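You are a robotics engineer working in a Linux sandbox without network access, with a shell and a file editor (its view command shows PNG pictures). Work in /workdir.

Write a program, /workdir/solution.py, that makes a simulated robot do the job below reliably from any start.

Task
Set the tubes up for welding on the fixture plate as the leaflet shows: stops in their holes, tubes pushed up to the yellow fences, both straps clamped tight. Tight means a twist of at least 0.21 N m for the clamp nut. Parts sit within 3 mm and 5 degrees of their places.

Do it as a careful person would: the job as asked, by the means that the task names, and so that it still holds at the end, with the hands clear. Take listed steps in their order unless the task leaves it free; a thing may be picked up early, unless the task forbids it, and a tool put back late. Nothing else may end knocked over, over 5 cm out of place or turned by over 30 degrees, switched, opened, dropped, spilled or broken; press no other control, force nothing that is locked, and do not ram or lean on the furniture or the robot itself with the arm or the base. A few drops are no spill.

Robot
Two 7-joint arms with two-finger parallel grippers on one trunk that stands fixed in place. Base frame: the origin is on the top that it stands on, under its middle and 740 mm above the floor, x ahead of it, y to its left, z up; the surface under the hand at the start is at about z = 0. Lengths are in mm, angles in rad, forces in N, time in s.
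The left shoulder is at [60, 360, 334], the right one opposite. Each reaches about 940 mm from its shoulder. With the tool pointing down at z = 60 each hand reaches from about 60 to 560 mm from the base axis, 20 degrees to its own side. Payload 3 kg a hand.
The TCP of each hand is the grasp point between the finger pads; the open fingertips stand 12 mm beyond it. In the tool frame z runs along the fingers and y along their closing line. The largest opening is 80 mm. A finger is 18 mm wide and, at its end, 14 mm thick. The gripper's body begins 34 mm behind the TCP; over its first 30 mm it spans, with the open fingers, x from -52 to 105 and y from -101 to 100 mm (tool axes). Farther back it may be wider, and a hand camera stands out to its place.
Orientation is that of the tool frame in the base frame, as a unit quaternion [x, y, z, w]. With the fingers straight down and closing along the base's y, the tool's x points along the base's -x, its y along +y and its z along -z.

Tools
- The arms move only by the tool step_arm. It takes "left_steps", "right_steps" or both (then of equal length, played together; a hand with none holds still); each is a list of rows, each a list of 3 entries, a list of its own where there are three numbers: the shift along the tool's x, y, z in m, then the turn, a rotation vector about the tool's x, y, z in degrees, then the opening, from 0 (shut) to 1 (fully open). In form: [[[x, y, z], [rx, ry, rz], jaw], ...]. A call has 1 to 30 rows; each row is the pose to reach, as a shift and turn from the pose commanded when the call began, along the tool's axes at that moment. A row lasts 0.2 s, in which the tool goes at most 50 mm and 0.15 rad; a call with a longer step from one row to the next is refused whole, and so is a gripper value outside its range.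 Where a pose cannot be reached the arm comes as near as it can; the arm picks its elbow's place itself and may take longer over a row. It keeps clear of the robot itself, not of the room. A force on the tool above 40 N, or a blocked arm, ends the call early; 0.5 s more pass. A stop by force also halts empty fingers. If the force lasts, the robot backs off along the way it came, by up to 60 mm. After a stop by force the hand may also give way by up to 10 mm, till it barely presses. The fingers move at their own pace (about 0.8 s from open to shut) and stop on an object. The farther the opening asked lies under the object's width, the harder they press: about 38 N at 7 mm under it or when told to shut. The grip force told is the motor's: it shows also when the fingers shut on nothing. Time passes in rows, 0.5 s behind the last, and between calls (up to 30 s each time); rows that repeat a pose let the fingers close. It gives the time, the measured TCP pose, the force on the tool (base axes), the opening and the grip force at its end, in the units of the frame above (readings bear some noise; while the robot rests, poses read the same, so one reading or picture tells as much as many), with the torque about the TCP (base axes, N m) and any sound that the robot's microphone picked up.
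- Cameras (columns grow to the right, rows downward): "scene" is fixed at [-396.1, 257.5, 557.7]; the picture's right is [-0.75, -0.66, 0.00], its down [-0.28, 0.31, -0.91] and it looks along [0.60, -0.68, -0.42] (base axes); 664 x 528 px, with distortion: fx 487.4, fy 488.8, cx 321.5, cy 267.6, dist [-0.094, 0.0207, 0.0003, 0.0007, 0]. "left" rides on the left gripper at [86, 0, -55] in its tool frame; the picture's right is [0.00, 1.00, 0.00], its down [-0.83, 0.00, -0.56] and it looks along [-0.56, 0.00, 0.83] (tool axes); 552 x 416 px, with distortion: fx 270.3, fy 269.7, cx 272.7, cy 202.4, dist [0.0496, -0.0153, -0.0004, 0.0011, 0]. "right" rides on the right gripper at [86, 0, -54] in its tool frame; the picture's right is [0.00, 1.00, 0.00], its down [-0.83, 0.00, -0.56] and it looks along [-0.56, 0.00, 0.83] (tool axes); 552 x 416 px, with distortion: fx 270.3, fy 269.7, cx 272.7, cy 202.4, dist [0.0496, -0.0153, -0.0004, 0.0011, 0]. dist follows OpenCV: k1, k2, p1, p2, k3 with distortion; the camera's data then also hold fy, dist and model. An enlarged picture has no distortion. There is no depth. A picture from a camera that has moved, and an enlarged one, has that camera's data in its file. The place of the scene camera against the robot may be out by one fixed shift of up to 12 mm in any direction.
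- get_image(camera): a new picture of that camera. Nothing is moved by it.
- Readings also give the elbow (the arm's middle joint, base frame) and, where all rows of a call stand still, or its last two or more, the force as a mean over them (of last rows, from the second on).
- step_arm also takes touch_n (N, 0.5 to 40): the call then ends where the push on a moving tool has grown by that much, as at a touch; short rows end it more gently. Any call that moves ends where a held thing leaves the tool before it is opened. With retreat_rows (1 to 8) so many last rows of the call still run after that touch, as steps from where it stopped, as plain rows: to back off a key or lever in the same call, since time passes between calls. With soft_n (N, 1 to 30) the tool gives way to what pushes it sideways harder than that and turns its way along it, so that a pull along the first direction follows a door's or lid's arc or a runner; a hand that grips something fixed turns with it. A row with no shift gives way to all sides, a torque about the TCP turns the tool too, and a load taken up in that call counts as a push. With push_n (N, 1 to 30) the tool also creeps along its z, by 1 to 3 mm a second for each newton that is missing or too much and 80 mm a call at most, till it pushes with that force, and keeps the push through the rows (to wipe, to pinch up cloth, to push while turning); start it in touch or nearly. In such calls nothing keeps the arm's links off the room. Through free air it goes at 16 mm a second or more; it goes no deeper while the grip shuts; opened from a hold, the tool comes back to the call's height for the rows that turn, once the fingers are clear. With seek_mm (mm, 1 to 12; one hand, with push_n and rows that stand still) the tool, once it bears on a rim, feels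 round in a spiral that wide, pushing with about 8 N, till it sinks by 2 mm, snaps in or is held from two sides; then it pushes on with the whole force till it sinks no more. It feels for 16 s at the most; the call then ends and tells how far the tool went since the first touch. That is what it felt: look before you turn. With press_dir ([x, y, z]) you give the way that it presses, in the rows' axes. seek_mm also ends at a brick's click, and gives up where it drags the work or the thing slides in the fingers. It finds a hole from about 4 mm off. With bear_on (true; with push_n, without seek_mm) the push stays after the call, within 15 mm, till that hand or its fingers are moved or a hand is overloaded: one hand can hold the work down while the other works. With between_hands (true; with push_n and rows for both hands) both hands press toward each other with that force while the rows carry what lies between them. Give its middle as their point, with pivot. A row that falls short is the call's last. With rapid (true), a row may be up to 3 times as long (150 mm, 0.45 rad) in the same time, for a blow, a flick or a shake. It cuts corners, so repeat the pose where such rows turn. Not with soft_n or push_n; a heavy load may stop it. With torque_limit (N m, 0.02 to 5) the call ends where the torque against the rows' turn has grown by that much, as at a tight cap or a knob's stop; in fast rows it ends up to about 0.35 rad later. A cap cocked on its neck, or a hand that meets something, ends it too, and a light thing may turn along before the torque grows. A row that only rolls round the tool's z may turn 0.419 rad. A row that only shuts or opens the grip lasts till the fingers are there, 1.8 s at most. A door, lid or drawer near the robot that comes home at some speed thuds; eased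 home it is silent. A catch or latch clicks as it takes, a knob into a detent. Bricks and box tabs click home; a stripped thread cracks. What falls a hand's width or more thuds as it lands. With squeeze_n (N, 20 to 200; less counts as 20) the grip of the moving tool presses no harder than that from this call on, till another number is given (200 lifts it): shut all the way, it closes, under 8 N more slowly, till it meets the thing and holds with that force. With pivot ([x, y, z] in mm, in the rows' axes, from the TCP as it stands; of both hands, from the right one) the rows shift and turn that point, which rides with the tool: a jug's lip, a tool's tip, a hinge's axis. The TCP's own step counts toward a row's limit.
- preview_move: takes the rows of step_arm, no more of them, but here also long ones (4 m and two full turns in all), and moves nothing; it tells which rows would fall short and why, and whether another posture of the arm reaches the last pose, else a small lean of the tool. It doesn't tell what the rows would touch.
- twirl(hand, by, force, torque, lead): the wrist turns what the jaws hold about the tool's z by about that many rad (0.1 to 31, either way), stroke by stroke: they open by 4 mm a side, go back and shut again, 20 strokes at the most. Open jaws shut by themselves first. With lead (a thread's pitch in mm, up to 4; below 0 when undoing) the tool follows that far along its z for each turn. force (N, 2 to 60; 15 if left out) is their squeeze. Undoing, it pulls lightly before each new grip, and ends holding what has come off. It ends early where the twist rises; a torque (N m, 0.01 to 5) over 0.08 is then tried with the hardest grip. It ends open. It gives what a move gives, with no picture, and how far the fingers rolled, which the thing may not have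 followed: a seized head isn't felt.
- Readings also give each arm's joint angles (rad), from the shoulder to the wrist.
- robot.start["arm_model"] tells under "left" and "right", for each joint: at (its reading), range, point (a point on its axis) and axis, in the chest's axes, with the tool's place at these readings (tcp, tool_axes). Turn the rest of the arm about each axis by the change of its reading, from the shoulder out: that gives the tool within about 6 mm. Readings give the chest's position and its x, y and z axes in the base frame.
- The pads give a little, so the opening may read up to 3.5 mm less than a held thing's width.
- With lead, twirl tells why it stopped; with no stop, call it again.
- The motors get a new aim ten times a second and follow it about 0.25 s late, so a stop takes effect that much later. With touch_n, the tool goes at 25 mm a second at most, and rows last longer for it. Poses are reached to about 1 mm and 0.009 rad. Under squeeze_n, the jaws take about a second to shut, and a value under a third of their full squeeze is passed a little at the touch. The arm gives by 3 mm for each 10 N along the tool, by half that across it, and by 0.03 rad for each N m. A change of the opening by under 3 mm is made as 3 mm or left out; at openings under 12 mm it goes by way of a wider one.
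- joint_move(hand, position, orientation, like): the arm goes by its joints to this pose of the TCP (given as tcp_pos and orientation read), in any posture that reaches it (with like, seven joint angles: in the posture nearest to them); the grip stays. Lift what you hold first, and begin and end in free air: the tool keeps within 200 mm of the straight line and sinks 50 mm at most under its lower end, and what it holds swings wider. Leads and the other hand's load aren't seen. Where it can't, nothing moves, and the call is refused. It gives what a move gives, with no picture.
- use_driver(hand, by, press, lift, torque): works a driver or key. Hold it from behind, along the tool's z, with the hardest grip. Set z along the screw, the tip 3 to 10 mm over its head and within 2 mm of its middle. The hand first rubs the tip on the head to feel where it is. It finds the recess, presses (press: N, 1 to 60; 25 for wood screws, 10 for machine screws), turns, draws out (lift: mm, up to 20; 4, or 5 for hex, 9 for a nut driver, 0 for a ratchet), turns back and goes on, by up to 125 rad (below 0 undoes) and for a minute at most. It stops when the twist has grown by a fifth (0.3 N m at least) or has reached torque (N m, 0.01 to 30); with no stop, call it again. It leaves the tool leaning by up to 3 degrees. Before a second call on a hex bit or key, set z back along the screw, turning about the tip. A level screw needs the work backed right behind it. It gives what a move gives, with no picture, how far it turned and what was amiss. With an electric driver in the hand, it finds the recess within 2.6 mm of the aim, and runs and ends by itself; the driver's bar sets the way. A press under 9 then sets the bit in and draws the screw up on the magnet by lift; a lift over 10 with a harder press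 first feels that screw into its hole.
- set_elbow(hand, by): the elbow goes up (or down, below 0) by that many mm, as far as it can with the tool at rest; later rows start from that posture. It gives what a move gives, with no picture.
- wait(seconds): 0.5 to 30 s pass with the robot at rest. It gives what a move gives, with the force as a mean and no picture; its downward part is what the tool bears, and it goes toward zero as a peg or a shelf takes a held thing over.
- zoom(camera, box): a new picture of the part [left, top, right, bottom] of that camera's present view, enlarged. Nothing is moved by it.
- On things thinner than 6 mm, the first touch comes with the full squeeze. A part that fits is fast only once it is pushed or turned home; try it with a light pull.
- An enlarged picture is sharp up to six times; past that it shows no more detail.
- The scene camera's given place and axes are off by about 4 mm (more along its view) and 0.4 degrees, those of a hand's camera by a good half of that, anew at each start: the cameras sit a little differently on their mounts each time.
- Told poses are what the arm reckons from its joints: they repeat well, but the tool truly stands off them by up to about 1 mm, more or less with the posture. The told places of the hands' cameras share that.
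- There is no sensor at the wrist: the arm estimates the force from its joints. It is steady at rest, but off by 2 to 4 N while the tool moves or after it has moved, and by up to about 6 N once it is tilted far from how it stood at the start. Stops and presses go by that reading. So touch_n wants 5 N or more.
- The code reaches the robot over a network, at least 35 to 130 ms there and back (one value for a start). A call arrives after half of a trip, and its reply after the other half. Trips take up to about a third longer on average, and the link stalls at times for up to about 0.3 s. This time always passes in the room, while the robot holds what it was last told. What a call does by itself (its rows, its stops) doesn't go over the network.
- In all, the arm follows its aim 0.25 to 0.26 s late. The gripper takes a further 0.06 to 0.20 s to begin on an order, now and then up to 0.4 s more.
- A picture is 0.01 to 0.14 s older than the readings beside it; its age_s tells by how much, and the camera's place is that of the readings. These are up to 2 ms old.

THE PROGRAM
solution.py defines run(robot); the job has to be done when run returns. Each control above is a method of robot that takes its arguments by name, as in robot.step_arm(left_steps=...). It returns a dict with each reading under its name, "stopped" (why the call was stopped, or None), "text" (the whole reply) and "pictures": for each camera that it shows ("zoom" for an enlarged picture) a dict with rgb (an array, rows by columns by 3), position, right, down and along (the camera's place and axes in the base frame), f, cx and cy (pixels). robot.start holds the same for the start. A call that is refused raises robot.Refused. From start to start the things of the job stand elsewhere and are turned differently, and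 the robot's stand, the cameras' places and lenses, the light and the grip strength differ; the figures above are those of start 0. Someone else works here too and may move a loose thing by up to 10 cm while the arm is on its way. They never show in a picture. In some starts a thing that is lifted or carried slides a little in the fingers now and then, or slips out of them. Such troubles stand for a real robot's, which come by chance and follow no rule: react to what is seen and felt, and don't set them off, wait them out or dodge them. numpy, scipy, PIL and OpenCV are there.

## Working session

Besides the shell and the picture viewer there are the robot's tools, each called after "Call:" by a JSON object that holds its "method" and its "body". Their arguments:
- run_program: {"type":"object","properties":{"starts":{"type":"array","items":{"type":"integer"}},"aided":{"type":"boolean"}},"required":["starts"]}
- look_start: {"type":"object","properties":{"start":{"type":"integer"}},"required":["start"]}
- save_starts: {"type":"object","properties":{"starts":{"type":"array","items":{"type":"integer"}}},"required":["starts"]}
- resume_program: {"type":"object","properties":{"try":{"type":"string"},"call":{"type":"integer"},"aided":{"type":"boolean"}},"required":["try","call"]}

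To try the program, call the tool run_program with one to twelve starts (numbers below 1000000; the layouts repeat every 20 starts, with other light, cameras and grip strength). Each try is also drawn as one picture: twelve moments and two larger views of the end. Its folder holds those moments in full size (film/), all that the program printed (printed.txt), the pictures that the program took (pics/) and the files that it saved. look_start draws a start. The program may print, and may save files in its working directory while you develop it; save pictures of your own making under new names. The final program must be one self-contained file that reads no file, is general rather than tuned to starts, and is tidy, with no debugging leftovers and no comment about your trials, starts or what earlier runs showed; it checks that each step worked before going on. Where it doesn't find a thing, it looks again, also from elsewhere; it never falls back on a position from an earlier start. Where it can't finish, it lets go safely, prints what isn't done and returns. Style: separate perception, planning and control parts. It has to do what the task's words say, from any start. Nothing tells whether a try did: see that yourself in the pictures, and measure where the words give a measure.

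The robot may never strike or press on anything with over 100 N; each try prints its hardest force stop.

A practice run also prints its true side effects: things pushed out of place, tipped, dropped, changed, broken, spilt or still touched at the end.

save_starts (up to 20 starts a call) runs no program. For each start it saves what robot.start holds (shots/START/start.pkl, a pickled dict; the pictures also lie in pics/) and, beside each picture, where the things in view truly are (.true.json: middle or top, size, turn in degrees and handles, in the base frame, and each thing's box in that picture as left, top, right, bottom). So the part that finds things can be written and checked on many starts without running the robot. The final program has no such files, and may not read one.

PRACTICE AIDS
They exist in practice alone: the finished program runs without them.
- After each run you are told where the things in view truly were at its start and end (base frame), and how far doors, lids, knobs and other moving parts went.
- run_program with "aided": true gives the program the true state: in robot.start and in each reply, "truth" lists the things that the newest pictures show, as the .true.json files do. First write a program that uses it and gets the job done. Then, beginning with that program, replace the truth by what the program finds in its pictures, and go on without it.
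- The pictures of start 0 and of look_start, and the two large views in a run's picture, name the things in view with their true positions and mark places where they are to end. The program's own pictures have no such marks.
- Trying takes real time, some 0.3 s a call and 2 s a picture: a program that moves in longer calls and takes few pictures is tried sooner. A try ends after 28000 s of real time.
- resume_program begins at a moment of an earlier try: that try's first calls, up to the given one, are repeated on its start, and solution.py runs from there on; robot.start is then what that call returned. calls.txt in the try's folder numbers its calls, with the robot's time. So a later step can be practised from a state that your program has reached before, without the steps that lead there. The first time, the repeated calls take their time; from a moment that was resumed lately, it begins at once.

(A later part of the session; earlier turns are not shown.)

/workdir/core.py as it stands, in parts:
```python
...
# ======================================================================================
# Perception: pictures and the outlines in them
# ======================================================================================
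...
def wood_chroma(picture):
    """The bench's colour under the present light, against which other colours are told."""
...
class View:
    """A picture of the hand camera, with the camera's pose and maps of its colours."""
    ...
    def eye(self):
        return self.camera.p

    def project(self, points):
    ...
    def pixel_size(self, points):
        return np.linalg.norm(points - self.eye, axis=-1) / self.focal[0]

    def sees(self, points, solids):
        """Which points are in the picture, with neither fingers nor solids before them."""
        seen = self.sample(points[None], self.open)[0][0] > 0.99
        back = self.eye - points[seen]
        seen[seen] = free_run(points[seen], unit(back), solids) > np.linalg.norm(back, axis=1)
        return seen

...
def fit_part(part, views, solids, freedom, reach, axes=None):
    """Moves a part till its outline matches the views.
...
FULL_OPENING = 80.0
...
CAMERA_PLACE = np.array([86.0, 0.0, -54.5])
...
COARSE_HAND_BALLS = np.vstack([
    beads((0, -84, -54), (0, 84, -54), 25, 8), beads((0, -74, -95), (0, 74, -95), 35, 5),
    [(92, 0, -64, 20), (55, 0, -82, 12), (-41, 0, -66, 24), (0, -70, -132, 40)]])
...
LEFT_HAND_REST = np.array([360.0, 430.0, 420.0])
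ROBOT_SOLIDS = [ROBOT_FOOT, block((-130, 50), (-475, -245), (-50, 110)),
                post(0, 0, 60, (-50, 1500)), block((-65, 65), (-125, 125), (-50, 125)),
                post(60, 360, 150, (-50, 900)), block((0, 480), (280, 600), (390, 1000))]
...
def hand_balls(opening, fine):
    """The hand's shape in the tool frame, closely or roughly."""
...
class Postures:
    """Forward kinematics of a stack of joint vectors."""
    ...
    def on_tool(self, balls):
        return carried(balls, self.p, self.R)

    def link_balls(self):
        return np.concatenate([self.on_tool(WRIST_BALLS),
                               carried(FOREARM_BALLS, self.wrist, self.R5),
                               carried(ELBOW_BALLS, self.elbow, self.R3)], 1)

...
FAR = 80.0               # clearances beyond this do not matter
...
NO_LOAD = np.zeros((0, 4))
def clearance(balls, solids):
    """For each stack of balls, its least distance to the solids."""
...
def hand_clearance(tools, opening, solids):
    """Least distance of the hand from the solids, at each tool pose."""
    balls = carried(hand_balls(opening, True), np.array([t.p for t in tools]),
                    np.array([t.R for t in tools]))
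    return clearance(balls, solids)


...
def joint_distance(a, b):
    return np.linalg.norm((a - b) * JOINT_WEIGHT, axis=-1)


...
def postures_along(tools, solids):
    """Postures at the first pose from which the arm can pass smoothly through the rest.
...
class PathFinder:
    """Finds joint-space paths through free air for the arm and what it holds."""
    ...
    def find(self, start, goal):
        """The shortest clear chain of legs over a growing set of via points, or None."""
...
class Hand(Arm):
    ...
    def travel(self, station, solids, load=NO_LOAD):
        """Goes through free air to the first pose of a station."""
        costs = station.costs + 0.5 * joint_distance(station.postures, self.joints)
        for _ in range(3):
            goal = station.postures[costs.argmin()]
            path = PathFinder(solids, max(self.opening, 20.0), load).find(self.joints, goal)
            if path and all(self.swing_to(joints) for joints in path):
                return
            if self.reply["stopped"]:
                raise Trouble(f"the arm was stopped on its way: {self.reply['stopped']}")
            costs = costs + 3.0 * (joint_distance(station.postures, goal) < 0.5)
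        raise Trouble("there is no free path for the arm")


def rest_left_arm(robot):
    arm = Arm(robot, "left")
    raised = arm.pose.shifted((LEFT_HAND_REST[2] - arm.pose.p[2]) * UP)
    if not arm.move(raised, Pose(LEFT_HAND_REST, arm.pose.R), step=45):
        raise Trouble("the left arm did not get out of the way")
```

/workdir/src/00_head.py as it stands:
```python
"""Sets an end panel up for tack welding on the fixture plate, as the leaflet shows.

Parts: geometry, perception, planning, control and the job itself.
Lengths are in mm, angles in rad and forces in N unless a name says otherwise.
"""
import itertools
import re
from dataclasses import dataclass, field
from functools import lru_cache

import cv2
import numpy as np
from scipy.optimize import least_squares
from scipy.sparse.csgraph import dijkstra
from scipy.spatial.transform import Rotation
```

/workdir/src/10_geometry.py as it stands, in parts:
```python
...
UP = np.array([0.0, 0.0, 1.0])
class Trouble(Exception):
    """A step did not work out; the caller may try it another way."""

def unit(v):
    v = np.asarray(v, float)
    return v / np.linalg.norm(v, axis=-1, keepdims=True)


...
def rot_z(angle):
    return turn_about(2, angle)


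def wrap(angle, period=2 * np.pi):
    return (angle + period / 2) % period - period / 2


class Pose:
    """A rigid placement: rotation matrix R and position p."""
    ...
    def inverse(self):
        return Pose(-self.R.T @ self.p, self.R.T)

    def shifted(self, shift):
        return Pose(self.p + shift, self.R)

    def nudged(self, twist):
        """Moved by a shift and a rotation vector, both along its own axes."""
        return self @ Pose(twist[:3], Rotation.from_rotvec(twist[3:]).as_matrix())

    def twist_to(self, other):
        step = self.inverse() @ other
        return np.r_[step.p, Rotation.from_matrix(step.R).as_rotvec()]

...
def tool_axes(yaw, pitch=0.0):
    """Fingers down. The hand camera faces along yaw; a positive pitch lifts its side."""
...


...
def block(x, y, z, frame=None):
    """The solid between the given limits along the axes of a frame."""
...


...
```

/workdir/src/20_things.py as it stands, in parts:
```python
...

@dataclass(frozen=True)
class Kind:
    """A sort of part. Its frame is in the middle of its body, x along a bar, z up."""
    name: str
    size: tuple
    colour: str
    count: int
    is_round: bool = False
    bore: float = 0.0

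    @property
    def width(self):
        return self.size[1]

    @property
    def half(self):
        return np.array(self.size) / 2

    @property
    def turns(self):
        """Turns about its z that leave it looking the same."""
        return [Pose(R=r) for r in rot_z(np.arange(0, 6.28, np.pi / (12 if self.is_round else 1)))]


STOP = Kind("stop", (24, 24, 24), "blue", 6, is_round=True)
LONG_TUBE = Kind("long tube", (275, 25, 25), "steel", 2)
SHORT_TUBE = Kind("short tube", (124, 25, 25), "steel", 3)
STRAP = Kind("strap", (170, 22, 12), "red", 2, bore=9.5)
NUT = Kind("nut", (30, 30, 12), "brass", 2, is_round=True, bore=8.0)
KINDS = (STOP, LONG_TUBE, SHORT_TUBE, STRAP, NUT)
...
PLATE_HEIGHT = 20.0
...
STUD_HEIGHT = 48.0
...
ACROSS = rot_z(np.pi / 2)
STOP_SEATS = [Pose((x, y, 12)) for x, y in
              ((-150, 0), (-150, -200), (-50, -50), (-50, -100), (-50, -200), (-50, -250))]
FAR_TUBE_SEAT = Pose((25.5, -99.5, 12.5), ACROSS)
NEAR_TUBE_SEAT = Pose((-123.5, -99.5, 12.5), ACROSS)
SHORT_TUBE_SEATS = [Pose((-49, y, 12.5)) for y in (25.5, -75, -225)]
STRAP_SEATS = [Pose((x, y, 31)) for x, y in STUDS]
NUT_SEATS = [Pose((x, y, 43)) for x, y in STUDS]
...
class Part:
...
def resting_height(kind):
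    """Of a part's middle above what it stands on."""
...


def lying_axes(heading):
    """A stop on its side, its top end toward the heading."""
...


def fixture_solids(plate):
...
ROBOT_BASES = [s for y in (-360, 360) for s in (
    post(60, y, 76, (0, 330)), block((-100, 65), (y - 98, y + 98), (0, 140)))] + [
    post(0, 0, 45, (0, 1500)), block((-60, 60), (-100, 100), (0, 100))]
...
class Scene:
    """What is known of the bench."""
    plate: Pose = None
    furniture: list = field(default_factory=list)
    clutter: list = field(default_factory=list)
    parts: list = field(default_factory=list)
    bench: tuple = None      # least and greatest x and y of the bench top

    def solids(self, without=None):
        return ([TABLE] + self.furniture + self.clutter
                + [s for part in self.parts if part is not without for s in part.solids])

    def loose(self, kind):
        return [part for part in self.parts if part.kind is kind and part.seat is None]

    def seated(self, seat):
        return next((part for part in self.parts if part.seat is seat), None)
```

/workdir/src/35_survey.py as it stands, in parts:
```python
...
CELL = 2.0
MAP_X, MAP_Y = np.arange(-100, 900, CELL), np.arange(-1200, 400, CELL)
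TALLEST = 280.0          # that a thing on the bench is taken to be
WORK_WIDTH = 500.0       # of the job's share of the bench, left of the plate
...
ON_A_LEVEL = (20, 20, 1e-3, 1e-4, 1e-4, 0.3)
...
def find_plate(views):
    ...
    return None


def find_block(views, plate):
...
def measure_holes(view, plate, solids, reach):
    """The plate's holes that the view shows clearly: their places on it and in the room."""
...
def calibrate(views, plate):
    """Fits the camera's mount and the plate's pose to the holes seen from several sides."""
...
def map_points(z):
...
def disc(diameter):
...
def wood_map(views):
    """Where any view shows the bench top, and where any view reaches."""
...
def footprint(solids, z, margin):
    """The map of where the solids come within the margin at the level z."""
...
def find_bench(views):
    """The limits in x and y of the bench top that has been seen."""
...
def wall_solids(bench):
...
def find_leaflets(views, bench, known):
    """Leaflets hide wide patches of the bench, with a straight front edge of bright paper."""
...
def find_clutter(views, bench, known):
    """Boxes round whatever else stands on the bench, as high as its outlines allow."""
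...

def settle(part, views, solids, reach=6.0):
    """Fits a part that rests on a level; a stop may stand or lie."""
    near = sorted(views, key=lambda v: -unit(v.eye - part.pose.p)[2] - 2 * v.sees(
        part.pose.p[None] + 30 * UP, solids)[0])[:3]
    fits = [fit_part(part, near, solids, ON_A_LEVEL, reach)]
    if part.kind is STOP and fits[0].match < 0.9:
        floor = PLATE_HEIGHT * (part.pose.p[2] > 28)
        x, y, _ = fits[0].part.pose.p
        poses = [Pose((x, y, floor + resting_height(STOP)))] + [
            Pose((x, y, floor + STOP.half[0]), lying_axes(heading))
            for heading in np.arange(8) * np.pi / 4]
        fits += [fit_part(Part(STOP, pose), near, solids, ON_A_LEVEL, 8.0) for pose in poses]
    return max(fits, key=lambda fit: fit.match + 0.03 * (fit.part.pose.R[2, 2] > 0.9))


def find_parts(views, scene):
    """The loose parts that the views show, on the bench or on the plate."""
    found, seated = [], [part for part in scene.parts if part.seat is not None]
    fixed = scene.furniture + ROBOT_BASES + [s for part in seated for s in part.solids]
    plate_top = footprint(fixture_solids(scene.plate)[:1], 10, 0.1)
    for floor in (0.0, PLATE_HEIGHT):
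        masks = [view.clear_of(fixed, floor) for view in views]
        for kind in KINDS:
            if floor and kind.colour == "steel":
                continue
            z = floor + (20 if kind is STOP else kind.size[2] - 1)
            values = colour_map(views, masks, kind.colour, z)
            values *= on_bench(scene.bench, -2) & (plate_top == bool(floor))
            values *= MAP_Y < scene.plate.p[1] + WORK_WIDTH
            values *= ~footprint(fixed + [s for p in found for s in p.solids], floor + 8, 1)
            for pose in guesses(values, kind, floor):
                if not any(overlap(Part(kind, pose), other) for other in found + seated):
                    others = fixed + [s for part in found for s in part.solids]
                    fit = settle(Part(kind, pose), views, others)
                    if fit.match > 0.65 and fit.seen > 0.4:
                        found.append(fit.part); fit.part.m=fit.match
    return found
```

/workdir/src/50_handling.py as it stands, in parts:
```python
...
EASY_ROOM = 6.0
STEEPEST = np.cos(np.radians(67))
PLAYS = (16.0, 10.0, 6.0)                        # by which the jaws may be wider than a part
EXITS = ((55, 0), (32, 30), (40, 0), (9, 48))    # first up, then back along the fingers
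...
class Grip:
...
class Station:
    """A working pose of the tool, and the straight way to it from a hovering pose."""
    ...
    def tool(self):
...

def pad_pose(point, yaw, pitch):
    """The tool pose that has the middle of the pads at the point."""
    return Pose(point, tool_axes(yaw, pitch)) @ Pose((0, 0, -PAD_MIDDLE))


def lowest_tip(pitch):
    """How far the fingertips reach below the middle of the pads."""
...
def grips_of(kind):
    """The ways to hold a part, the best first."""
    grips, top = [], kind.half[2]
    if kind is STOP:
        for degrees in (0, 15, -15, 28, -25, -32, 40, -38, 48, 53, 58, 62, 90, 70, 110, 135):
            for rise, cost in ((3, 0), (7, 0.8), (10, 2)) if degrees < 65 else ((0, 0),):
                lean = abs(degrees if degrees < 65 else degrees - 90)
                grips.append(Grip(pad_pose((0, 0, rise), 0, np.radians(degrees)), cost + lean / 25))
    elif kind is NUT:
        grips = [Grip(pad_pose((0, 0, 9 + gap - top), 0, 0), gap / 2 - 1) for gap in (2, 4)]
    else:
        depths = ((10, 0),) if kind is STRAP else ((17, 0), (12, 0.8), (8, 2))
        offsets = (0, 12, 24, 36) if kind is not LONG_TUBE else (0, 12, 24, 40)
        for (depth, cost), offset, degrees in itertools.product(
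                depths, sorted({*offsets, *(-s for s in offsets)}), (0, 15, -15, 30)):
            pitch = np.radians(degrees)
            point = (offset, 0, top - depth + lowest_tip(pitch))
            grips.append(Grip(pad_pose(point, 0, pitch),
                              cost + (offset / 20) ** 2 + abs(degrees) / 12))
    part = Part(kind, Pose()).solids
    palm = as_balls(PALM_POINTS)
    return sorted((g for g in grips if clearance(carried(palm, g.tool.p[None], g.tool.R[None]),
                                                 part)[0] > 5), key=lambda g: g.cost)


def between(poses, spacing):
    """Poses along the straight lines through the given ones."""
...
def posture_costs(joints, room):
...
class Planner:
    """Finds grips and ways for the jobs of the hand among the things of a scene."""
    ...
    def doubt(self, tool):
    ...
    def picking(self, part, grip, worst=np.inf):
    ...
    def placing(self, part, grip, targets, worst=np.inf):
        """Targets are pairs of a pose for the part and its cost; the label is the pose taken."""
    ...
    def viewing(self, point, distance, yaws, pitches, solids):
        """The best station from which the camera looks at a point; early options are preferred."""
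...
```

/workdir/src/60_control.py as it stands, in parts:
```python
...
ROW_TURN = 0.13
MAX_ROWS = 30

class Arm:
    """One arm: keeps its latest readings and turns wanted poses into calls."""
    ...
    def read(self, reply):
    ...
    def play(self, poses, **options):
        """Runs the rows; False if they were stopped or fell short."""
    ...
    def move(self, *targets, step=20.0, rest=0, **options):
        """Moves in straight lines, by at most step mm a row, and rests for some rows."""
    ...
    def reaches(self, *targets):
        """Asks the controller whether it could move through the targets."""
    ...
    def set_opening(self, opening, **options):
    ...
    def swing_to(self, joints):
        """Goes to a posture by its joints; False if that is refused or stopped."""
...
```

```bash
cd /workdir; python3 - <<'E'
s=open('src/35_survey.py').read()
s=s.replace("found.append(fit.part); fit.part.m=fit.match","found.append(fit.part)")
old=s[s.index('def settle('):s.index('def find_parts(')]
new='''def settle(part, views, solids, reach=6.0):
    """Fits a part that rests on a level; a stop may stand or lie."""
    near = sorted(views, key=lambda v: -unit(v.eye - part.pose.p)[2] - 2 * v.sees(
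        part.pose.p[None] + 30 * UP, solids)[0])[:3]
    fits = [fit_part(part, near, solids, ON_A_LEVEL, reach)]
    if part.kind is STOP and fits[0].match < 0.85:
        floor = PLATE_HEIGHT * (part.pose.p[2] > 28)
        x, y, _ = fits[0].part.pose.p
        poses = [Pose((x, y, floor + resting_height(STOP)))] + [
            Pose((x, y, floor + STOP.half[0]), lying_axes(heading))
            for heading in np.arange(8) * np.pi / 4]
        fits += [fit_part(Part(STOP, pose), near, solids, ON_A_LEVEL, 8.0) for pose in poses]
    return max(fits, key=lambda fit: fit.match + 0.08 * fit.part.is_upright)


'''
s=s.replace(old,new)
s+='''

def plate_shift(view, scene):
    """By how much the plate's holes lie off their known places, as this posture has it."""
    known, measured = measure_holes(view, scene.plate, scene.solids(), 2.0)
    return np.median(measured - scene.plate(known), 0) if len(known) >= 2 else np.zeros(3)


def fit_held(part, views):
    """Fits a part between the jaws: it can slide along the pads and turn about their line."""
    return fit_part(part, views, [], (4, 0.5, 3, 0.008, 0.1, 0.008), 6.0, views[0].tool.R)
'''
open('src/35_survey.py','w').write(s)

s=open('src/20_things.py').read()
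s=s.replace('''    @property
    def solids(self):
        half = self.kind.half''','''    @property
    def is_upright(self):
        return self.pose.R[2, 2] > 0.9

    @property
    def solids(self):
        half = self.kind.half''')
s=s.replace('''    def loose(self, kind):
        return [part for part in self.parts if part.kind is kind and part.seat is None]
''','''    def loose(self, kind=None):
        return [part for part in self.parts if kind in (None, part.kind) and part.seat is None]

    def without(self, parts):
        return replace(self, parts=[part for part in self.parts if part not in parts])
''')
s=s.replace("    bench: tuple = None      # least and greatest x and y of the bench top\n","    bench: tuple = None      # least and greatest x and y of the bench top\n    bare: np.ndarray = None  # points of it round which nothing lies\n")
open('src/20_things.py','w').write(s)
s=open('src/00_head.py').read()
s=s.replace("import dataclass, field","import dataclass, field, replace")
open('src/00_head.py','w').write(s)

s=open('src/50_handling.py').read()
s=s.replace('''            grips.append(Grip(pad_pose(point, 0, pitch),
                              cost + (offset / 20) ** 2 + abs(degrees) / 12))''','''            end_unseen = kind is not LONG_TUBE and top + offset + kind.half[0] > CAMERA_PLACE[0] + 6
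            grips.append(Grip(pad_pose(point, 0, pitch),
                              cost + (offset / 20) ** 2 + abs(degrees) / 12 + end_unseen))''')
s=s.replace("end_unseen = kind is not LONG_TUBE and top + offset + kind.half[0] > CAMERA_PLACE[0] + 6","end_unseen = kind is SHORT_TUBE and offset + kind.half[0] > CAMERA_PLACE[0] - 6")
s=s.replace('''def pad_pose(''','''@dataclass
class Stroke:
    """A part is pushed or dragged; the way is hover, start, end and the way back up."""
    part: Part
    station: Station
    target: Pose


def pad_pose(''')
s+='''
    def stroking(self, part, target, options, opening):
        """The best of the options (tool pose at the start, cost) to move a part in a line."""
        motion = target.p - part.pose.p
        others = self.scene.solids(part)
        best = None
        for start, cost in sorted(options, key=lambda option: option[1]):
            if best and cost > best.cost - 0.3:
                break
            end = start.shifted(motion)
            for up, back in EXITS[:2]:
                lifted = [pose.shifted(up * UP) @ Pose((0, 0, -back)) for pose in (start, end)]
                way = [lifted[0], start.shifted(up * UP), start, end, end.shifted(up * UP), lifted[1]]
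                path = between(way, 7)
                room = hand_clearance(path, opening, others).min()
                if room < 2 or hand_clearance(path, opening, ROBOT_SOLIDS).min() < 0:
                    continue
                if hand_clearance([start.shifted(2 * UP)], opening, part.solids)[0] < 1.5:
                    continue
                joints, free = postures_along(between(way, 30), others + ROBOT_SOLIDS)
                costs = (cost + 0.6 * max(EASY_ROOM - room, 0) + self.doubt(start)
                         + posture_costs(joints, free))
                if len(joints) and (best is None or costs.min() < best.cost):
                    best = Station(way, opening, joints, costs)
                break
        return best and Stroke(part, best, target)

    def shoving(self, part, axis, travel, spots):
        """Shut fingers push a bar along its axis 0 or 1, at one of the spots along its face."""
        half, sign = part.kind.half, np.sign(travel)
        way, across = sign * part.pose.R[:, axis], part.pose.R[:, 1 - axis]
        heading, options = np.arctan2(way[1], way[0]), []
        tips = hand_balls(0.0, True)[:, :3]
        for quarter, degrees, height in itertools.product(range(4), (0, 15, -15, 30, -30, 45),
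                                                          (7, 14)):
            axes = tool_axes(heading + quarter * np.pi / 2, np.radians(degrees))
            points = tips @ axes.T
            lowest = points[:, 2].min()
            front = (points[points[:, 2] < lowest + 2 * half[2] - height] @ way).max()
            for (rank, spot), gap in itertools.product(enumerate(spots), (9, 4)):
                p = (part.pose.p + spot * across - (half[axis] + front + gap) * way
                     + (height - half[2] - lowest) * UP)
                cost = 0.3 * rank + abs(degrees) / 20 + (height > 7) * 0.4 + (gap < 9) * 1.0
                options.append((Pose(p, axes), cost, gap))
        strokes = [self.stroking(part, part.pose.shifted((abs(travel) + gap) * way),
                                 [o[:2] for o in options if o[2] == gap], 0.0) for gap in (9, 4)]
        best = min(filter(None, strokes), key=lambda stroke: stroke.station.cost, default=None)
        return best and replace(best, target=part.pose.shifted(abs(travel) * way))

    def is_easy_to_pick(self, part):
        solids, width = self.scene.solids(part), part.kind.width
        for grip in grips_of(part.kind)[:8]:
            tools = [part.pose @ turn @ grip.tool for turn in part.kind.turns]
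            beside = hand_clearance([t.shifted(4.5 * UP) for t in tools], width + PLAYS[1], solids)
            if beside.max() >= EASY_ROOM and self.picking(part, grip.tool, 4.0):
                return True
        return False

    def dragging(self, part):
        """The fingertips press on a bar's top and draw it to where it can be gripped."""
        others = self.scene.solids(part)[1:] + ROBOT_BASES
        least = min(clearance(part.balls[None], others)[0] - 0.5, 5.0)
        options = [(part.pose @ turn @ pad_pose((offset, 0, part.kind.half[2] + lowest_tip(pitch)),
                                                np.pi / 2, pitch), abs(pitch) * 3 + abs(offset) / 15)
                   for turn in part.kind.turns for offset in (0, 15)
                   for pitch in np.radians((0, 15, -15, 30, -30, 42))]
        for length, angle in itertools.product((20, 35, 50, 65, 80, 100, 120, 150),
                                               np.radians((90, 60, 120, 30, 150, 0, 180))):
            for side in (1, -1):
                shift = part.pose.R @ rot_z(side * angle)[:, 0] * length
                swept = part.balls + np.linspace(0, 1, 8)[1:, None, None] * np.r_[shift, 0]
                moved = Part(part.kind, part.pose.shifted(shift))
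                if (clearance(swept, others).min() >= least
                        and Planner(self.scene.without([part])).is_easy_to_pick(moved)):
                    stroke = self.stroking(part, moved.pose, options, DRAG_OPENING)
                    if stroke:
                        return stroke
        return None

    def free_places(self, part, count=6):
        """Poses on the bare bench at which a part can be set down, with their costs."""
        kind, solids = part.kind, self.scene.solids(part)[1:] + ROBOT_SOLIDS
        turns = [rot_z(0), ACROSS] if not kind.is_round else [np.eye(3)]
        poses = [Pose(p + resting_height(kind) * UP, turn) for p in self.scene.bare for turn in turns]
        balls = np.array([Part(kind, pose).balls for pose in poses])
        room = clearance(balls, solids)
        headroom = clearance(np.array([[(*pose.p[:2], 160, 90)] for pose in poses]), solids)
        middle = self.scene.plate((-50, -110, 0))
        costs = (np.array([np.linalg.norm(pose.p - middle) for pose in poses]) / 200
                 + (FAR - room) / 15 + (FAR - headroom) / 40)
        chosen = []
        for k in np.argsort(costs):
            if len(chosen) < count and room[k] > 25 and headroom[k] > 20 and all(
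                    np.linalg.norm(poses[k].p - poses[j].p) > 45 for j in chosen):
                chosen.append(k)
        return [(poses[k], costs[k] - costs[chosen[0]]) for k in chosen]

    def resting_places(self, part):
        """Free places for a part; a stop is rather stood up than laid down."""
        places = self.free_places(part)
        if part.kind is STOP:
            lowered = (STOP.half[0] - resting_height(STOP)) * UP
            places += [(Pose(pose.p + lowered, lying_axes(heading)), cost + 6.0)
                       for pose, cost in places[:2] for heading in np.arange(4) * np.pi / 2]
        return places

    def freeing(self, part, depth=2):
        """The next thing to do for a part to get out into the open: a transfer or a stroke."""
        transfer = self.transfer([part], self.resting_places(part))
        if transfer or not depth:
            return transfer
        near = sorted((other for other in self.scene.loose() if other is not part),
                      key=lambda other: clearance(part.balls[None], other.solids)[0])[:3]
        for count in range(3):
            for removed in itertools.combinations(near, count):
                trial = Planner(self.scene.without(removed))
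                if removed and trial.is_easy_to_pick(part):
                    errand = True
                else:
                    errand = None if part.kind.is_round else trial.dragging(part)
                if errand and removed:
                    errand = next(filter(None, (self.freeing(other, depth - 1)
                                                for other in removed)), None)
                if errand:
                    return errand
        return None
'''
s=s.replace("STEEPEST =","DRAG_OPENING = 40.0\nSTEEPEST =")
open('src/50_handling.py','w').write(s)
E
cat > src/62_hand.py <<'E'


class Hand(Arm):
    """The working arm, which moves among things, grips them and carries a camera."""

    def __init__(self, robot):
        super().__init__(robot, "right")
        self.mount = np.zeros(6)     # how the camera truly sits, against how it is told to
        self.wood = None
        self.held = None             # a part, with its pose in the tool's frame
        self.way_out = []            # poses that lead back into free air

    def view_of(self, picture):
        if self.wood is None:
            self.wood = wood_chroma(picture)
        return View(picture, self.pose, self.opening, self.wood, self.mount)

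    def look(self):
        return self.view_of(self.robot.get_image(camera=self.side)["pictures"][self.side])

    def zoom(self, view, point, size):
        """An enlarged picture, size mm high, round a point of the present view."""
        rows, columns = view.open.shape
        half = np.array([columns, rows]) / 2 * np.clip(size / view.pixel_size(point) / rows, 0.2, 1)
        middle = np.clip(view.project(point), half, (columns, rows) - half)
        box = np.r_[middle - half, middle + half].round().astype(int).tolist()
        return self.view_of(self.robot.zoom(camera=self.side, box=box)["pictures"]["zoom"])

    @property
    def load(self):
        return self.held.balls if self.held else NO_LOAD

    def check_hold(self):
        if self.held and self.opening < self.held.kind.width - 6:
            kind, self.held = self.held.kind, None
            raise Trouble(f"the {kind.name} is not in the fingers")

    def travel(self, station, solids):
        """Goes through free air to the first pose of a station."""
        self.withdraw()
        if not self.held and abs(self.opening - station.opening) > 1.0:
            self.set_opening(station.opening)
        costs = station.costs + 0.5 * joint_distance(station.postures, self.joints)
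        for _ in range(3):
            goal = station.postures[costs.argmin()]
            path = PathFinder(solids, self.opening, self.load).find(self.joints, goal)
            arrived = path and all(self.swing_to(joints) for joints in path)
            self.check_hold()
            if arrived:
                return
            if self.reply["stopped"]:
                raise Trouble(f"the arm was stopped on its way: {self.reply['stopped']}")
            costs = costs + 3.0 * (joint_distance(station.postures, goal) < 0.5)
        raise Misfit("there is no free path for the arm")

    def descend(self, way, pause=4.0):
        """Follows a way down, and tells by how much it ended above the last pose.

        Shortly before the end it pauses, and corrects for how far it is off there.
        """
        self.way_out = way[-2::-1]
        before = way[-1].shifted(pause * UP)
        if self.move(*way[:-1], before, step=5, rest=1, touch_n=TOUCH):
            wanted = way[-1] @ self.pose.inverse() @ self.commanded
            aside = wanted.shifted(pause * UP)
            self.move(aside, wanted, step=2.5, rest=1, touch_n=TOUCH)
        self.check_hold()
        return self.pose.p[2] - way[-1].p[2]

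    def withdraw(self):
        way, self.way_out = self.way_out, []
        if way:
            sideways = (self.commanded.p - way[0].p) * (1, 1, 0)
            first = Pose(way[0].p + sideways, self.commanded.R)
            if not self.move(first, *way[1:], step=12):
                self.check_hold()
                self.move(first, *way[1:], step=6)
            self.check_hold()

    def grasp(self, kind, pose):
        self.set_opening(0.0)
        self.held = Part(kind, pose)
        self.check_hold()

    def release(self, opening):
        """Lets go, and tells where the part was."""
        pose, self.held = self.pose @ self.held.pose, None
        self.set_opening(opening)
        return pose

    def bear_down(self, force, *targets, **options):
        """Presses straight down with a force, standing still or moving through the targets."""
        rows = self.rows(targets, 4.0) if targets else [self.commanded] * 3
        for first in range(0, len(rows), MAX_ROWS):
            down = (self.commanded.R.T @ -UP).tolist()
            level = (self.commanded.p[2] - rows[first].p[2]) * UP
            if not self.play([row.shifted(level) for row in rows[first:first + MAX_ROWS]],
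                             push_n=force, press_dir=down, **options):
                return False
        return True

    def twirl(self, angle, **options):
        self.read(self.robot.twirl(hand=self.side, by=angle, **options))
        self.commanded, self.jaw = self.pose, min(self.opening / FULL_OPENING, 1.0)
        return self.reply["text"]


def rest_left_arm(robot):
    arm = Arm(robot, "left")
    raised = arm.pose.shifted((LEFT_HAND_REST[2] - arm.pose.p[2]) * UP)
    if not arm.move(raised, Pose(LEFT_HAND_REST, arm.pose.R), step=45):
        raise Trouble("the left arm did not get out of the way")
E
sed -i 's/^MAX_ROWS = 30/MAX_ROWS = 30\nTOUCH = 8.0/' src/60_control.py
python3 - <<'E'
s=open('/workdir/src/10_geometry.py').read()
s=s.replace('''def unit(v):''','''class Misfit(Trouble):
    """A plan does not fit, though all things are where they are known to be."""


def unit(v):''')
open('/workdir/src/10_geometry.py','w').write(s)
E
cat > src/70_lookout.py <<'E'


# ======================================================================================
# The job: looking round
# ======================================================================================

ANYTHING_ON_THE_BENCH = block((-2000, 2000), (-2000, 2000), (0, TALLEST))
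CALIBRATION_VIEWS = ((0, 30, 200), (-90, 30, 250), (180, 20, 230), (90, 0, 190), (0, 0, 190),
                     (-90, 0, 190))      # yaw and pitch in degrees, distance


class Lookout:
    """Takes the hand camera round and keeps the scene up to date."""

    def __init__(self, hand, planner):
        self.hand, self.planner, self.scene = hand, planner, planner.scene

    def view(self, point, distance, yaws, pitches, solids):
        """A list of one view of the point, or of none if the camera cannot get there."""
        station = self.planner.viewing(np.array(point, float), distance, yaws, pitches, solids)
        if station is None:
            return []
        try:
            self.hand.travel(station, solids)
        except Misfit:
            return []
        return [self.hand.look()]

    def high_view(self, x, y, yaw, height=450):
        solids = [ANYTHING_ON_THE_BENCH] + wall_solids(self.scene.bench)
        return self.view((x, y, 0), height, (yaw, yaw + 45, yaw - 45), (34, 22, 10), solids)

    def find_fixture(self):
        """Until the walls are seen, only the room that the arm takes up counts as free."""
        arm = Postures(self.hand.joints)
        x, y, _, radius = np.hstack([arm.link_balls(), arm.on_tool(COARSE_HAND_BALLS)])[0].T
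        self.scene.bench = np.array([(0, max(*(x + radius), 650)), (min(*(y - radius), -600), 0)])
        views = []
        for x, y in ((280, -400), (280, -250), (330, -470), (280, -50)):
            views += self.high_view(x, y, 0, 480)
            self.scene.plate = find_plate(views[-1:])
            if self.scene.plate:
                return views[-1:]
        raise Trouble("the fixture plate is not to be seen")

    def sweep(self, views, exploring=False, shift=(0, 0)):
        """Adds views from above that cover the job's share of the bench."""
        x, y, _ = self.scene.plate((-85, -110, 0))
        for stand in range(len(views), 6):
            if exploring:
                self.scene.bench = find_bench(views)
            (_, back), (right, _) = self.scene.bench
            stands = [(x, y, 0), (x, right + 190, 0), (x + 240, y, 180),
                      (back - 190, right + 170, 180), (back - 190, y + 400, 180),
                      (x - 40, y + 400, 0)]
            views += self.high_view(*(stands[stand] + np.r_[shift, 0]))
        return views

    def first_survey(self):
        """Finds the fixed things, calibrates the camera on the plate, then finds the parts."""
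        scene = self.scene
        views = self.sweep(self.find_fixture(), exploring=True)
        self.find_furniture(views)
        low = [block((-2000, 2000), (-2000, 2000), (0, 70))]
        close = [view for yaw, pitch, distance in CALIBRATION_VIEWS for view in self.view(
            scene.plate((-30, -125, 0)), distance, yaw + np.array([0, 30, -30]),
            (pitch, pitch + 15), scene.furniture + low)]
        self.hand.mount, scene.plate = calibrate(views + close, scene.plate)
        self.find_furniture(views)
        self.take_stock(views)

    def find_furniture(self, views):
        scene = self.scene
        scene.bench = find_bench(views)
        scene.furniture = fixture_solids(scene.plate) + wall_solids(scene.bench)
        scene.furniture += filter(None, [find_block(views, scene.plate)])
        scene.furniture += find_leaflets(views, scene.bench, scene.furniture + ROBOT_BASES)

    def take_stock(self, views):
        scene = self.scene
        scene.parts = [part for part in scene.parts if part.seat is not None]
        scene.parts += find_parts(views, scene)
        scene.clutter = []
        scene.clutter = find_clutter(views, scene.bench, scene.solids()[1:] + ROBOT_BASES)
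        scene.bare = find_bare_bench(views, scene)

    def survey(self, attempt=0):
        """Finds the loose parts anew; each further attempt looks from other places."""
        self.take_stock(self.sweep([], shift=[(0, 0), (-50, 40), (20, 70)][attempt % 3]))

    def close_views(self, part):
        """Views of a part from where the hand is; a small one is enlarged."""
        view = self.hand.look()
        if part.kind.colour == "steel":
            return [view]
        return [view, self.hand.zoom(view, part.pose.p, 70)]

    def remeasure(self, part):
        """Corrects the poses of a part under the hand and of its neighbours."""
        views = self.close_views(part)
        for other in sorted(self.scene.loose(), key=lambda p: p is part):
            if other is not part and clearance(part.balls[None], other.solids)[0] < 50:
                fit = fit_part(other, views[:1], self.scene.solids(other), ON_A_LEVEL, 4.0)
                if fit.match > 0.8 and fit.seen > 0.6:
                    other.pose = fit.part.pose
        fit = settle(part, views, self.scene.solids(part))
        if fit.match < 0.6 or fit.seen < 0.15:
            raise Trouble(f"{part} is no longer there")
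        part.pose = fit.part.pose

    def measure_held(self):
        """Corrects the held part's pose in the hand, and returns the view."""
        hand = self.hand
        part = Part(hand.held.kind, hand.pose @ hand.held.pose)
        views = self.close_views(part)
        fit = fit_held(part, views)
        if fit.match < 0.55:
            raise Trouble(f"the {part.kind.name} sits askew in the fingers")
        hand.held.pose = hand.pose.inverse() @ fit.part.pose
        return views[0]

    def inspect(self, part, reach=6.0):
        """Measures a part on the fixture from above."""
        solids, along = self.scene.solids(), np.degrees(part.pose.yaw)
        views = self.view(part.pose.p, 130 + part.kind.size[0] / 2.5,
                          along + np.array([90, -90, 60, -60, 120, -120, 0, 180]), (26, 14, 34), solids)
        if not views:
            raise Trouble(f"{part} cannot be looked at")
        fit = fit_part(part, views, self.scene.solids(part), ON_A_LEVEL, reach)
        if fit.match < 0.6:
            raise Trouble(f"{part} is not to be seen where it was put")
        part.pose = fit.part.pose.shifted(-plate_shift(views[0], self.scene))
E
cat >> src/35_survey.py <<'E'


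def find_bare_bench(views, scene):
    """Points on a grid round which the bench top, or a loose part that lay on it, was seen."""
    lain_on = footprint([s for part in scene.loose() for s in part.solids], 8, 10)
    top = (wood_map(views)[0] | lain_on) & (MAP_Y < scene.plate.p[1] + WORK_WIDTH - 150)
    top = cv2.erode(top.astype(np.uint8), disc(60 / CELL)) > 0
    return map_points(0)[::12, ::12][top[::12, ::12]]
E
cat > src/80_job.py <<'E'


# ======================================================================================
# The job: the leaflet's steps
# ======================================================================================

ATTEMPTS = 6
SEATED = 2.0             # how far above its place a part may come to a stand
THREAD_LEAD = 1.25
CLAMP_TWIST = 0.35       # N m


def drop_points(seat):
    """Where a part may be let go for a seat, as shifts along the plate's axes with costs."""
    if seat is FAR_TUBE_SEAT:
        return [((-21, -9, 0), 0.0)]
    if seat is NEAR_TUBE_SEAT:
        return [((x, -y, 0), y / 50) for x in (20, 28) for y in (9, 50, 80, 110)]
    if seat is SHORT_TUBE_SEATS[0]:
        return [((-1, -0.8, z), z / 2) for z in (5.5, 9.5)]
    if seat in SHORT_TUBE_SEATS:
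        return [((-1, 0, 0), 0.0)]
    if seat in NUT_SEATS:
        return [((0, 0, STUD_HEIGHT + NUT.half[2] - seat.p[2]), 0.0)]
    return [((0, 0, 0), 0.0)]


class Job:
    def __init__(self, robot):
        self.robot = robot
        self.hand = Hand(robot)
        self.scene = Scene()
        self.planner = Planner(self.scene)
        self.lookout = Lookout(self.hand, self.planner)
        self.tight = []

    # ---- moving one part ----

    def check_way(self, way, station, part=None):
        """Makes sure that a way which has been shifted is still free and in reach."""
        room = hand_clearance(between(way, 7), station.opening, self.scene.solids(part)).min()
        if room < 0.3:
            raise Misfit("there is less room for the hand than it seemed")
        if not self.hand.reaches(*way):
            self.planner.failed.append(way[-1])
            raise Misfit("the arm cannot follow the way")

    def hover_over(self, part, station):
        """Goes to a station and looks again; returns its way, fitted to the part."""
        self.hand.travel(station, self.scene.solids())
        planned = part.pose
        self.lookout.remeasure(part)
        motion = part.pose @ planned.inverse()
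        if part.kind.is_round and part.is_upright and planned.R[2, 2] > 0.9:
            motion = Pose(part.pose.p - planned.p)
        if np.trace(motion.R) < 2.9:
            raise Misfit(f"{part} lies otherwise than it seemed")
        way = station.moved(motion)
        self.check_way(way, station, part)
        return way

    def pick(self, transfer):
        part = transfer.part
        way = self.hover_over(part, transfer.pick)
        if self.hand.descend(way) > SEATED:
            self.planner.failed.append(way[-1])
            raise Trouble(f"the fingers met something beside {part}")
        off = self.hand.pose.twist_to(way[-1]) * (1, 0, 1, 0, 1, 0)
        self.hand.grasp(part.kind, Pose().nudged(off) @ transfer.grip.tool.inverse())
        self.scene.parts.remove(part)
        self.hand.withdraw()

    def carry(self, targets, station=None):
        """Brings the held part over one of the targets; returns the way down and the station."""
        hand, scene = self.hand, self.scene
        for _ in range(3):
            station = station or self.planner.placing(hand.held, hand.held.pose.inverse(), targets)
            if station is None:
                break
            try:
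                hand.travel(station, scene.solids())
                target = station.label.shifted(plate_shift(self.lookout.measure_held(), scene))
                way = station.moved(target @ hand.held.pose.inverse() @ station.tool.inverse())
                self.check_way(way, station)
                return way, station
            except Misfit:
                station = None
        raise Trouble(f"the {hand.held.kind.name} cannot be set down in this grip")

    def lower(self, way, pause):
        """Sets the held part down, feeling for its place if it meets a rim."""
        hand, gap = self.hand, self.hand.descend(way, pause)
        if gap > SEATED:
            hand.bear_down(12, seek_mm=4)
            hand.check_hold()
        if hand.pose.p[2] - way[-1].p[2] > SEATED:
            raise Trouble(f"the {hand.held.kind.name} does not go down into its place")

    def let_go(self, station, rest):
        """Opens the fingers; the part drops to the level of the given pose."""
        kind, pose = self.hand.held.kind, self.hand.release(station.opening)
        level = Rotation.align_vectors([rest.R[:, 2]], [pose.R[:, 2]])[0].as_matrix()
        self.scene.parts.append(Part(kind, Pose((*pose.p[:2], rest.p[2]), level @ pose.R)))
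        self.hand.withdraw()
        return self.scene.parts[-1]

    def set_aside(self, station=None):
        way, station = self.carry(self.planner.resting_places(self.hand.held), station)
        self.hand.descend(way)
        self.let_go(station, station.label)

    def drag(self, stroke):
        hand, part = self.hand, stroke.part
        way = self.hover_over(part, stroke.station)
        hand.descend(way[:3])
        hand.bear_down(12)
        hand.bear_down(12, way[3])
        hand.way_out = way[4:]
        hand.withdraw()
        part.pose = part.pose.shifted(way[3].p - way[2].p)
        self.lookout.remeasure(part)

    def shove(self, stroke):
        hand, way = self.hand, stroke.station.way
        hand.travel(stroke.station, self.scene.solids())
        self.check_way(way, stroke.station, stroke.part)
        if hand.descend(way[:3]) > SEATED:
            raise Trouble(f"the fingers met something beside {stroke.part}")
        heading = unit(way[3].p - way[2].p)
        hand.way_out = way[4:]
        hand.move(way[3].shifted(1.2 * heading), step=4, rest=1, touch_n=14)
        hand.move(hand.commanded.shifted(-3 * heading), step=3)
        hand.withdraw()
        stroke.part.pose = stroke.target

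    def fetch(self, kind, targets):
        """Picks a part up in a grip that suits the targets, after making room if need be."""
        for _ in range(8):
            parts = self.scene.loose(kind)
            if not parts:
                raise Trouble(f"no loose {kind.name} is to be seen")
            transfer = self.planner.transfer(parts, targets)
            if transfer:
                self.pick(transfer)
                return transfer.place
            errand = next(filter(None, map(self.planner.freeing, parts)), None)
            if errand is None:
                break
            if isinstance(errand, Stroke):
                self.drag(errand)
            else:
                self.pick(errand)
                self.set_aside(errand.place)
        raise Trouble(f"no {kind.name} can be gripped")

    # ---- the steps ----

    def put_in(self, kind, seat):
        """Brings a part to its seat, or next to it if it is to be pushed or screwed home."""
        plate = self.scene.plate
        targets = [(plate @ seat.shifted(shift), cost) for shift, cost in drop_points(seat)]
        way, station = self.carry(targets, self.fetch(kind, targets))
        self.lower(way, {STOP: 13, SHORT_TUBE: 28, STRAP: 26}.get(kind, 5))
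        if kind is NUT:
            return self.screw_down(seat)
        self.let_go(station, plate @ seat).seat = seat

    def push_home(self, seat, slack=0.0):
        """Pushes a tube up to the left fence and across to its place, till it is seen there."""
        part, place = self.scene.seated(seat), self.scene.plate @ seat.shifted((-slack, 0, 0))
        for _ in range(5):
            self.lookout.inspect(part)
            along, across, _ = part.pose.R.T @ (place.p - part.pose.p)
            askew = abs(np.sin(part.pose.yaw - place.yaw)) * part.kind.half[0]
            if part.kind is LONG_TUBE and abs(along) > 1.0:
                stroke = self.planner.shoving(part, 0, along, (0, 3, -3))
            elif abs(across) + askew > 0.9:
                reach = part.kind.half[0]
                spots = reach * np.array([0, .18, -.18, .36, -.36, .55, -.55])
                stroke = self.planner.shoving(part, 1, across, spots)
            else:
                return
            if stroke is None:
                raise Trouble(f"there is no room to push {part}")
            self.shove(stroke)
        raise Trouble(f"{part} does not go home")

    def screw_down(self, seat):
        hand = self.hand
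        hand.held = None
        for _ in range(5):
            text = hand.twirl(25.0, lead=THREAD_LEAD, torque=CLAMP_TWIST)
            print(text, hand.pose.p, hand.joints)
        self.scene.parts.append(Part(NUT, self.scene.plate @ seat, seat))
        hand.withdraw()

    def attempt(self, step, *arguments):
        """Does a step; after trouble it frees the hand, looks round and tries again."""
        for attempt in range(ATTEMPTS):
            try:
                return step(*arguments)
            except Misfit as misfit:
                print(f"Planning anew: {misfit}.")
            except Trouble as trouble:
                print(f"Looking again: {trouble}.")
                self.hand.withdraw()
                if self.hand.held:
                    self.set_aside()
                self.lookout.survey(attempt)
        raise Trouble("too many attempts")

    def run(self):
        rest_left_arm(self.robot)
        self.lookout.first_survey()
        for seat in STOP_SEATS:
            self.attempt(self.put_in, STOP, seat)
        for seat, slack in ((FAR_TUBE_SEAT, 0.0), (NEAR_TUBE_SEAT, 2.0)):
            self.attempt(self.put_in, LONG_TUBE, seat)
            self.attempt(self.push_home, seat, slack)
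        for seat in SHORT_TUBE_SEATS:
            self.attempt(self.put_in, SHORT_TUBE, seat)
        self.attempt(self.push_home, SHORT_TUBE_SEATS[0], 1.0)
        self.attempt(self.push_home, NEAR_TUBE_SEAT)
        for seat in STRAP_SEATS:
            self.attempt(self.put_in, STRAP, seat)
        for seat in NUT_SEATS:
            self.attempt(self.put_in, NUT, seat)


def run(robot):
    try:
        Job(robot).run()
    except Trouble as trouble:
        print(f"The job is not finished: {trouble}.")
E
cat > exp/debug.py <<'E'


# ---- development only: logging to log.txt and saving of views ----
import pickle, time, builtins
np.set_printoptions(precision=2,suppress=True,linewidth=200)
_log=open('log.txt','w'); _J=[None]; _n=[0]
def log(*a):
    j=_J[0]; builtins.print('%4.0f'%(j.hand.reply.get('clock',0) if j else 0),*a,file=_log,flush=True)
def print(*a): log('PRINT',*a); builtins.print(*[str(x)[:160] for x in a[:1]])
def _wrap(cls,name,before=None,after=None):
    f=getattr(cls,name) if cls else globals()[name]
    def g(*a,**k):
        if before: before(*a,**k)
        t=time.time(); r=f(*a,**k)
        if after: after(r,time.time()-t,*a,**k)
        return r
    setattr(cls,name,g) if cls else globals().__setitem__(name,g)
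def _pitch(t): return round(float(np.degrees(np.arccos(-t.R[2,2].clip(-1,1))*np.sign(t.R[2,0]))))
def _tool(t): return '(%.0f,%.0f,%.1f y%d p%d)'%(*t.p,np.degrees(np.arctan2(-t.R[0,1],t.R[1,1])),_pitch(t))
def _keep(v,dt,h,p):
    _n[0]+=1; v.n=_n[0]; d=dict(p); d.update(tool_p=h.pose.p,tool_R=h.pose.R,q=h.joints,opening=h.opening,mount=h.mount,wood=h.wood)
    j=_J[0]; d['parts']=[(x.kind.name,x.pose.p,x.pose.R,x.seat is not None) for x in j.scene.parts]; d['plate']=j.scene.plate and (j.scene.plate.p,j.scene.plate.R)
    d['held']=h.held and (h.held.kind.name,h.held.pose.p,h.held.pose.R)
    pickle.dump(d,open('v%03d.pkl'%_n[0],'wb'))
_wrap(Job,'run',lambda j:_J.__setitem__(0,j)); _wrap(Hand,'view_of',after=_keep)
_wrap(Lookout,'take_stock',after=lambda r,dt,l,v:log('stock v%d'%_n[0],'%.0fs'%dt,[len(l.scene.loose(k)) for k in KINDS],'plate',l.scene.plate.p,'clutter',[c.pose.p.round().tolist() for c in l.scene.clutter if c.pose.p[1]<l.scene.plate.p[1]+330]))
_wrap(Job,'put_in',lambda j,k,s:log('== put_in',k.name,s.p))
_wrap(Job,'pick',lambda j,t:log('pick',t.part,'cost %.1f %.1f %.1f'%(t.grip.cost,t.pick.cost,t.place.cost),_tool(t.pick.tool),'->',_tool(t.place.tool),'open',t.pick.opening,t.place.opening),lambda r,dt,j,t:log('  picked w',j.hand.opening,'F',j.hand.force))
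_wrap(None,'settle',after=lambda r,dt,p,v,s,*a:len(v)<3 and log('  settle v%d'%v[0].n,p.kind.name,'m %.2f s %.2f'%(r.match,r.seen),'d',r.part.pose.p-p.pose.p,'at',r.part.pose.p,'sd',r.spread[:2]))
_wrap(None,'fit_held',after=lambda r,dt,p,v:log('  held v%d'%v[0].n,'m %.2f s %.2f'%(r.match,r.seen),'d',(r.part.pose.p-p.pose.p)@v[0].tool.R,'deg',np.degrees(Rotation.from_matrix(r.part.pose.R@p.pose.R.T).as_rotvec()@v[0].tool.R),'sd',r.spread[[0,2]]))
_wrap(None,'plate_shift',after=lambda r,dt,v,s:log('  shift',r[:2]))
_wrap(Hand,'descend',after=lambda r,dt,h,w,*a:log('  descend gap %.1f'%r,'off',(h.pose.p-w[-1].p)[:2],'cmd',h.commanded.p-w[-1].p,'deg %.2f'%np.degrees(np.linalg.norm(h.pose.twist_to(w[-1])[3:])),'F',h.force,h.reply['stopped'] or ''))
_wrap(Hand,'bear_down',after=lambda r,dt,h,*a,**k:log('  bear',r,k,h.pose.p,'F',h.force,h.reply['text'][:200].replace('\n',' ')))
_wrap(Lookout,'inspect',after=lambda r,dt,l,p,*a:log('  inspect v%d'%_n[0],p.kind.name,l.scene.plate.inverse()(p.pose.p)-(p.seat.p if p.seat else 0),'deg %.2f'%np.degrees(wrap(p.pose.yaw-l.scene.plate.yaw,np.pi/2))))
_wrap(Job,'shove',lambda j,s:log('shove',s.part,s.target.p-s.part.pose.p,_tool(s.station.way[2]),'cost %.1f'%s.station.cost))
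_wrap(Job,'drag',lambda j,s:log('drag',s.part,s.target.p-s.part.pose.p,_tool(s.station.way[2]),'cost %.1f'%s.station.cost))
_wrap(Arm,'play',after=lambda r,dt,a,p,**k:(not r or k.get('touch_n',0)>10) and log('  play',r,k,a.pose.p,'want',p[-1].p,'F',a.force,a.reply['stopped'] or a.reply['text'][:150].replace('\n',' ')))
_wrap(Arm,'swing_to',after=lambda r,dt,a,q:(not r or np.abs(a.joints-q).max()>0.2) and log('  swing',r,q,a.joints,a.reply['stopped']))
_wrap(Planner,'freeing',after=lambda r,dt,pl,p,*a:log('freeing',p,type(r).__name__,r and r.part,'%.0fs'%dt))
E
./build.sh exp/debug.py
```

```text
(no output)
```

Call:
{"method": "run_program", "body": {"starts": [9]}}

```text
start 9: the program ran to its end; ended at 69 s after 32 calls; force stops 1, the hardest at 148 N; side effects: none; picture: runs/018_start9/film.png
truly, at the start (base frame, mm): long tube middle [557.0, -107.0, 13.0], turned 180.0 degrees; long tube middle [370.0, -154.0, 13.0], turned -1.0 degrees; short tube middle [247.0, -250.0, 13.0], turned -36.0 degrees; short tube middle [468.0, -286.0, 13.0], turned 89.0 degrees; short tube middle [68.0, -589.0, 13.0], turned -111.0 degrees; round stop middle [165.0, -483.0, 17.0], turned 49.0 degrees; round stop middle [81.0, -729.0, 17.0], turned 127.0 degrees; round stop middle [23.0, -763.0, 17.0], turned -98.0 degrees; round stop middle [106.0, -461.0, 17.0], turned -175.0 degrees; round stop middle [448.0, -754.0, 17.0], turned -128.0 degrees; round stop middle [206.0, -658.0, 17.0], turned 21.0 degrees; clamp strap middle [558.0, -759.0, 6.0], turned -46.0 degrees; clamp strap middle [439.0, -654.0, 6.0], turned -88.0 degrees; clamp nut middle [363.0, -771.0, 6.0], turned -110.0 degrees; clamp nut middle [497.0, -608.0, 6.0], turned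 85.0 degrees; rubber glide middle [486.0, -6.0, 6.0], turned -90.0 degrees
truly, at the end (base frame, mm): long tube middle [557.0, -107.0, 13.0], turned 180.0 degrees; long tube middle [370.0, -154.0, 13.0], turned -1.0 degrees; short tube middle [247.0, -250.0, 13.0], turned -36.0 degrees; short tube middle [468.0, -286.0, 13.0], turned 89.0 degrees; short tube middle [68.0, -589.0, 13.0], turned -111.0 degrees; round stop middle [81.0, -729.0, 17.0], turned 127.0 degrees; round stop middle [23.0, -763.0, 17.0], turned -98.0 degrees; round stop middle [448.0, -754.0, 17.0], turned -128.0 degrees; round stop middle [206.0, -658.0, 17.0], turned 21.0 degrees; clamp strap middle [558.0, -759.0, 6.0], turned -46.0 degrees; clamp strap middle [439.0, -654.0, 6.0], turned -88.0 degrees; clamp nut middle [363.0, -771.0, 6.0], turned -110.0 degrees; clamp nut middle [497.0, -608.0, 6.0], turned 85.0 degrees; stop block middle [260.0, -765.0, 9.0], turned -90.0 degrees; upturned stool frame middle [335.0, 315.0, 60.0], turned -90.0 degrees; feet leaflet middle [629.0, 315.0, 133.0], turned -90.0 degrees
Looking again: the stop at (79, -731) is no longer there.
The job is not finished: the arm was stopped on its way: stopped (right hand): the force on the tool passed its limit at 148 N (the readings are from after the
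```

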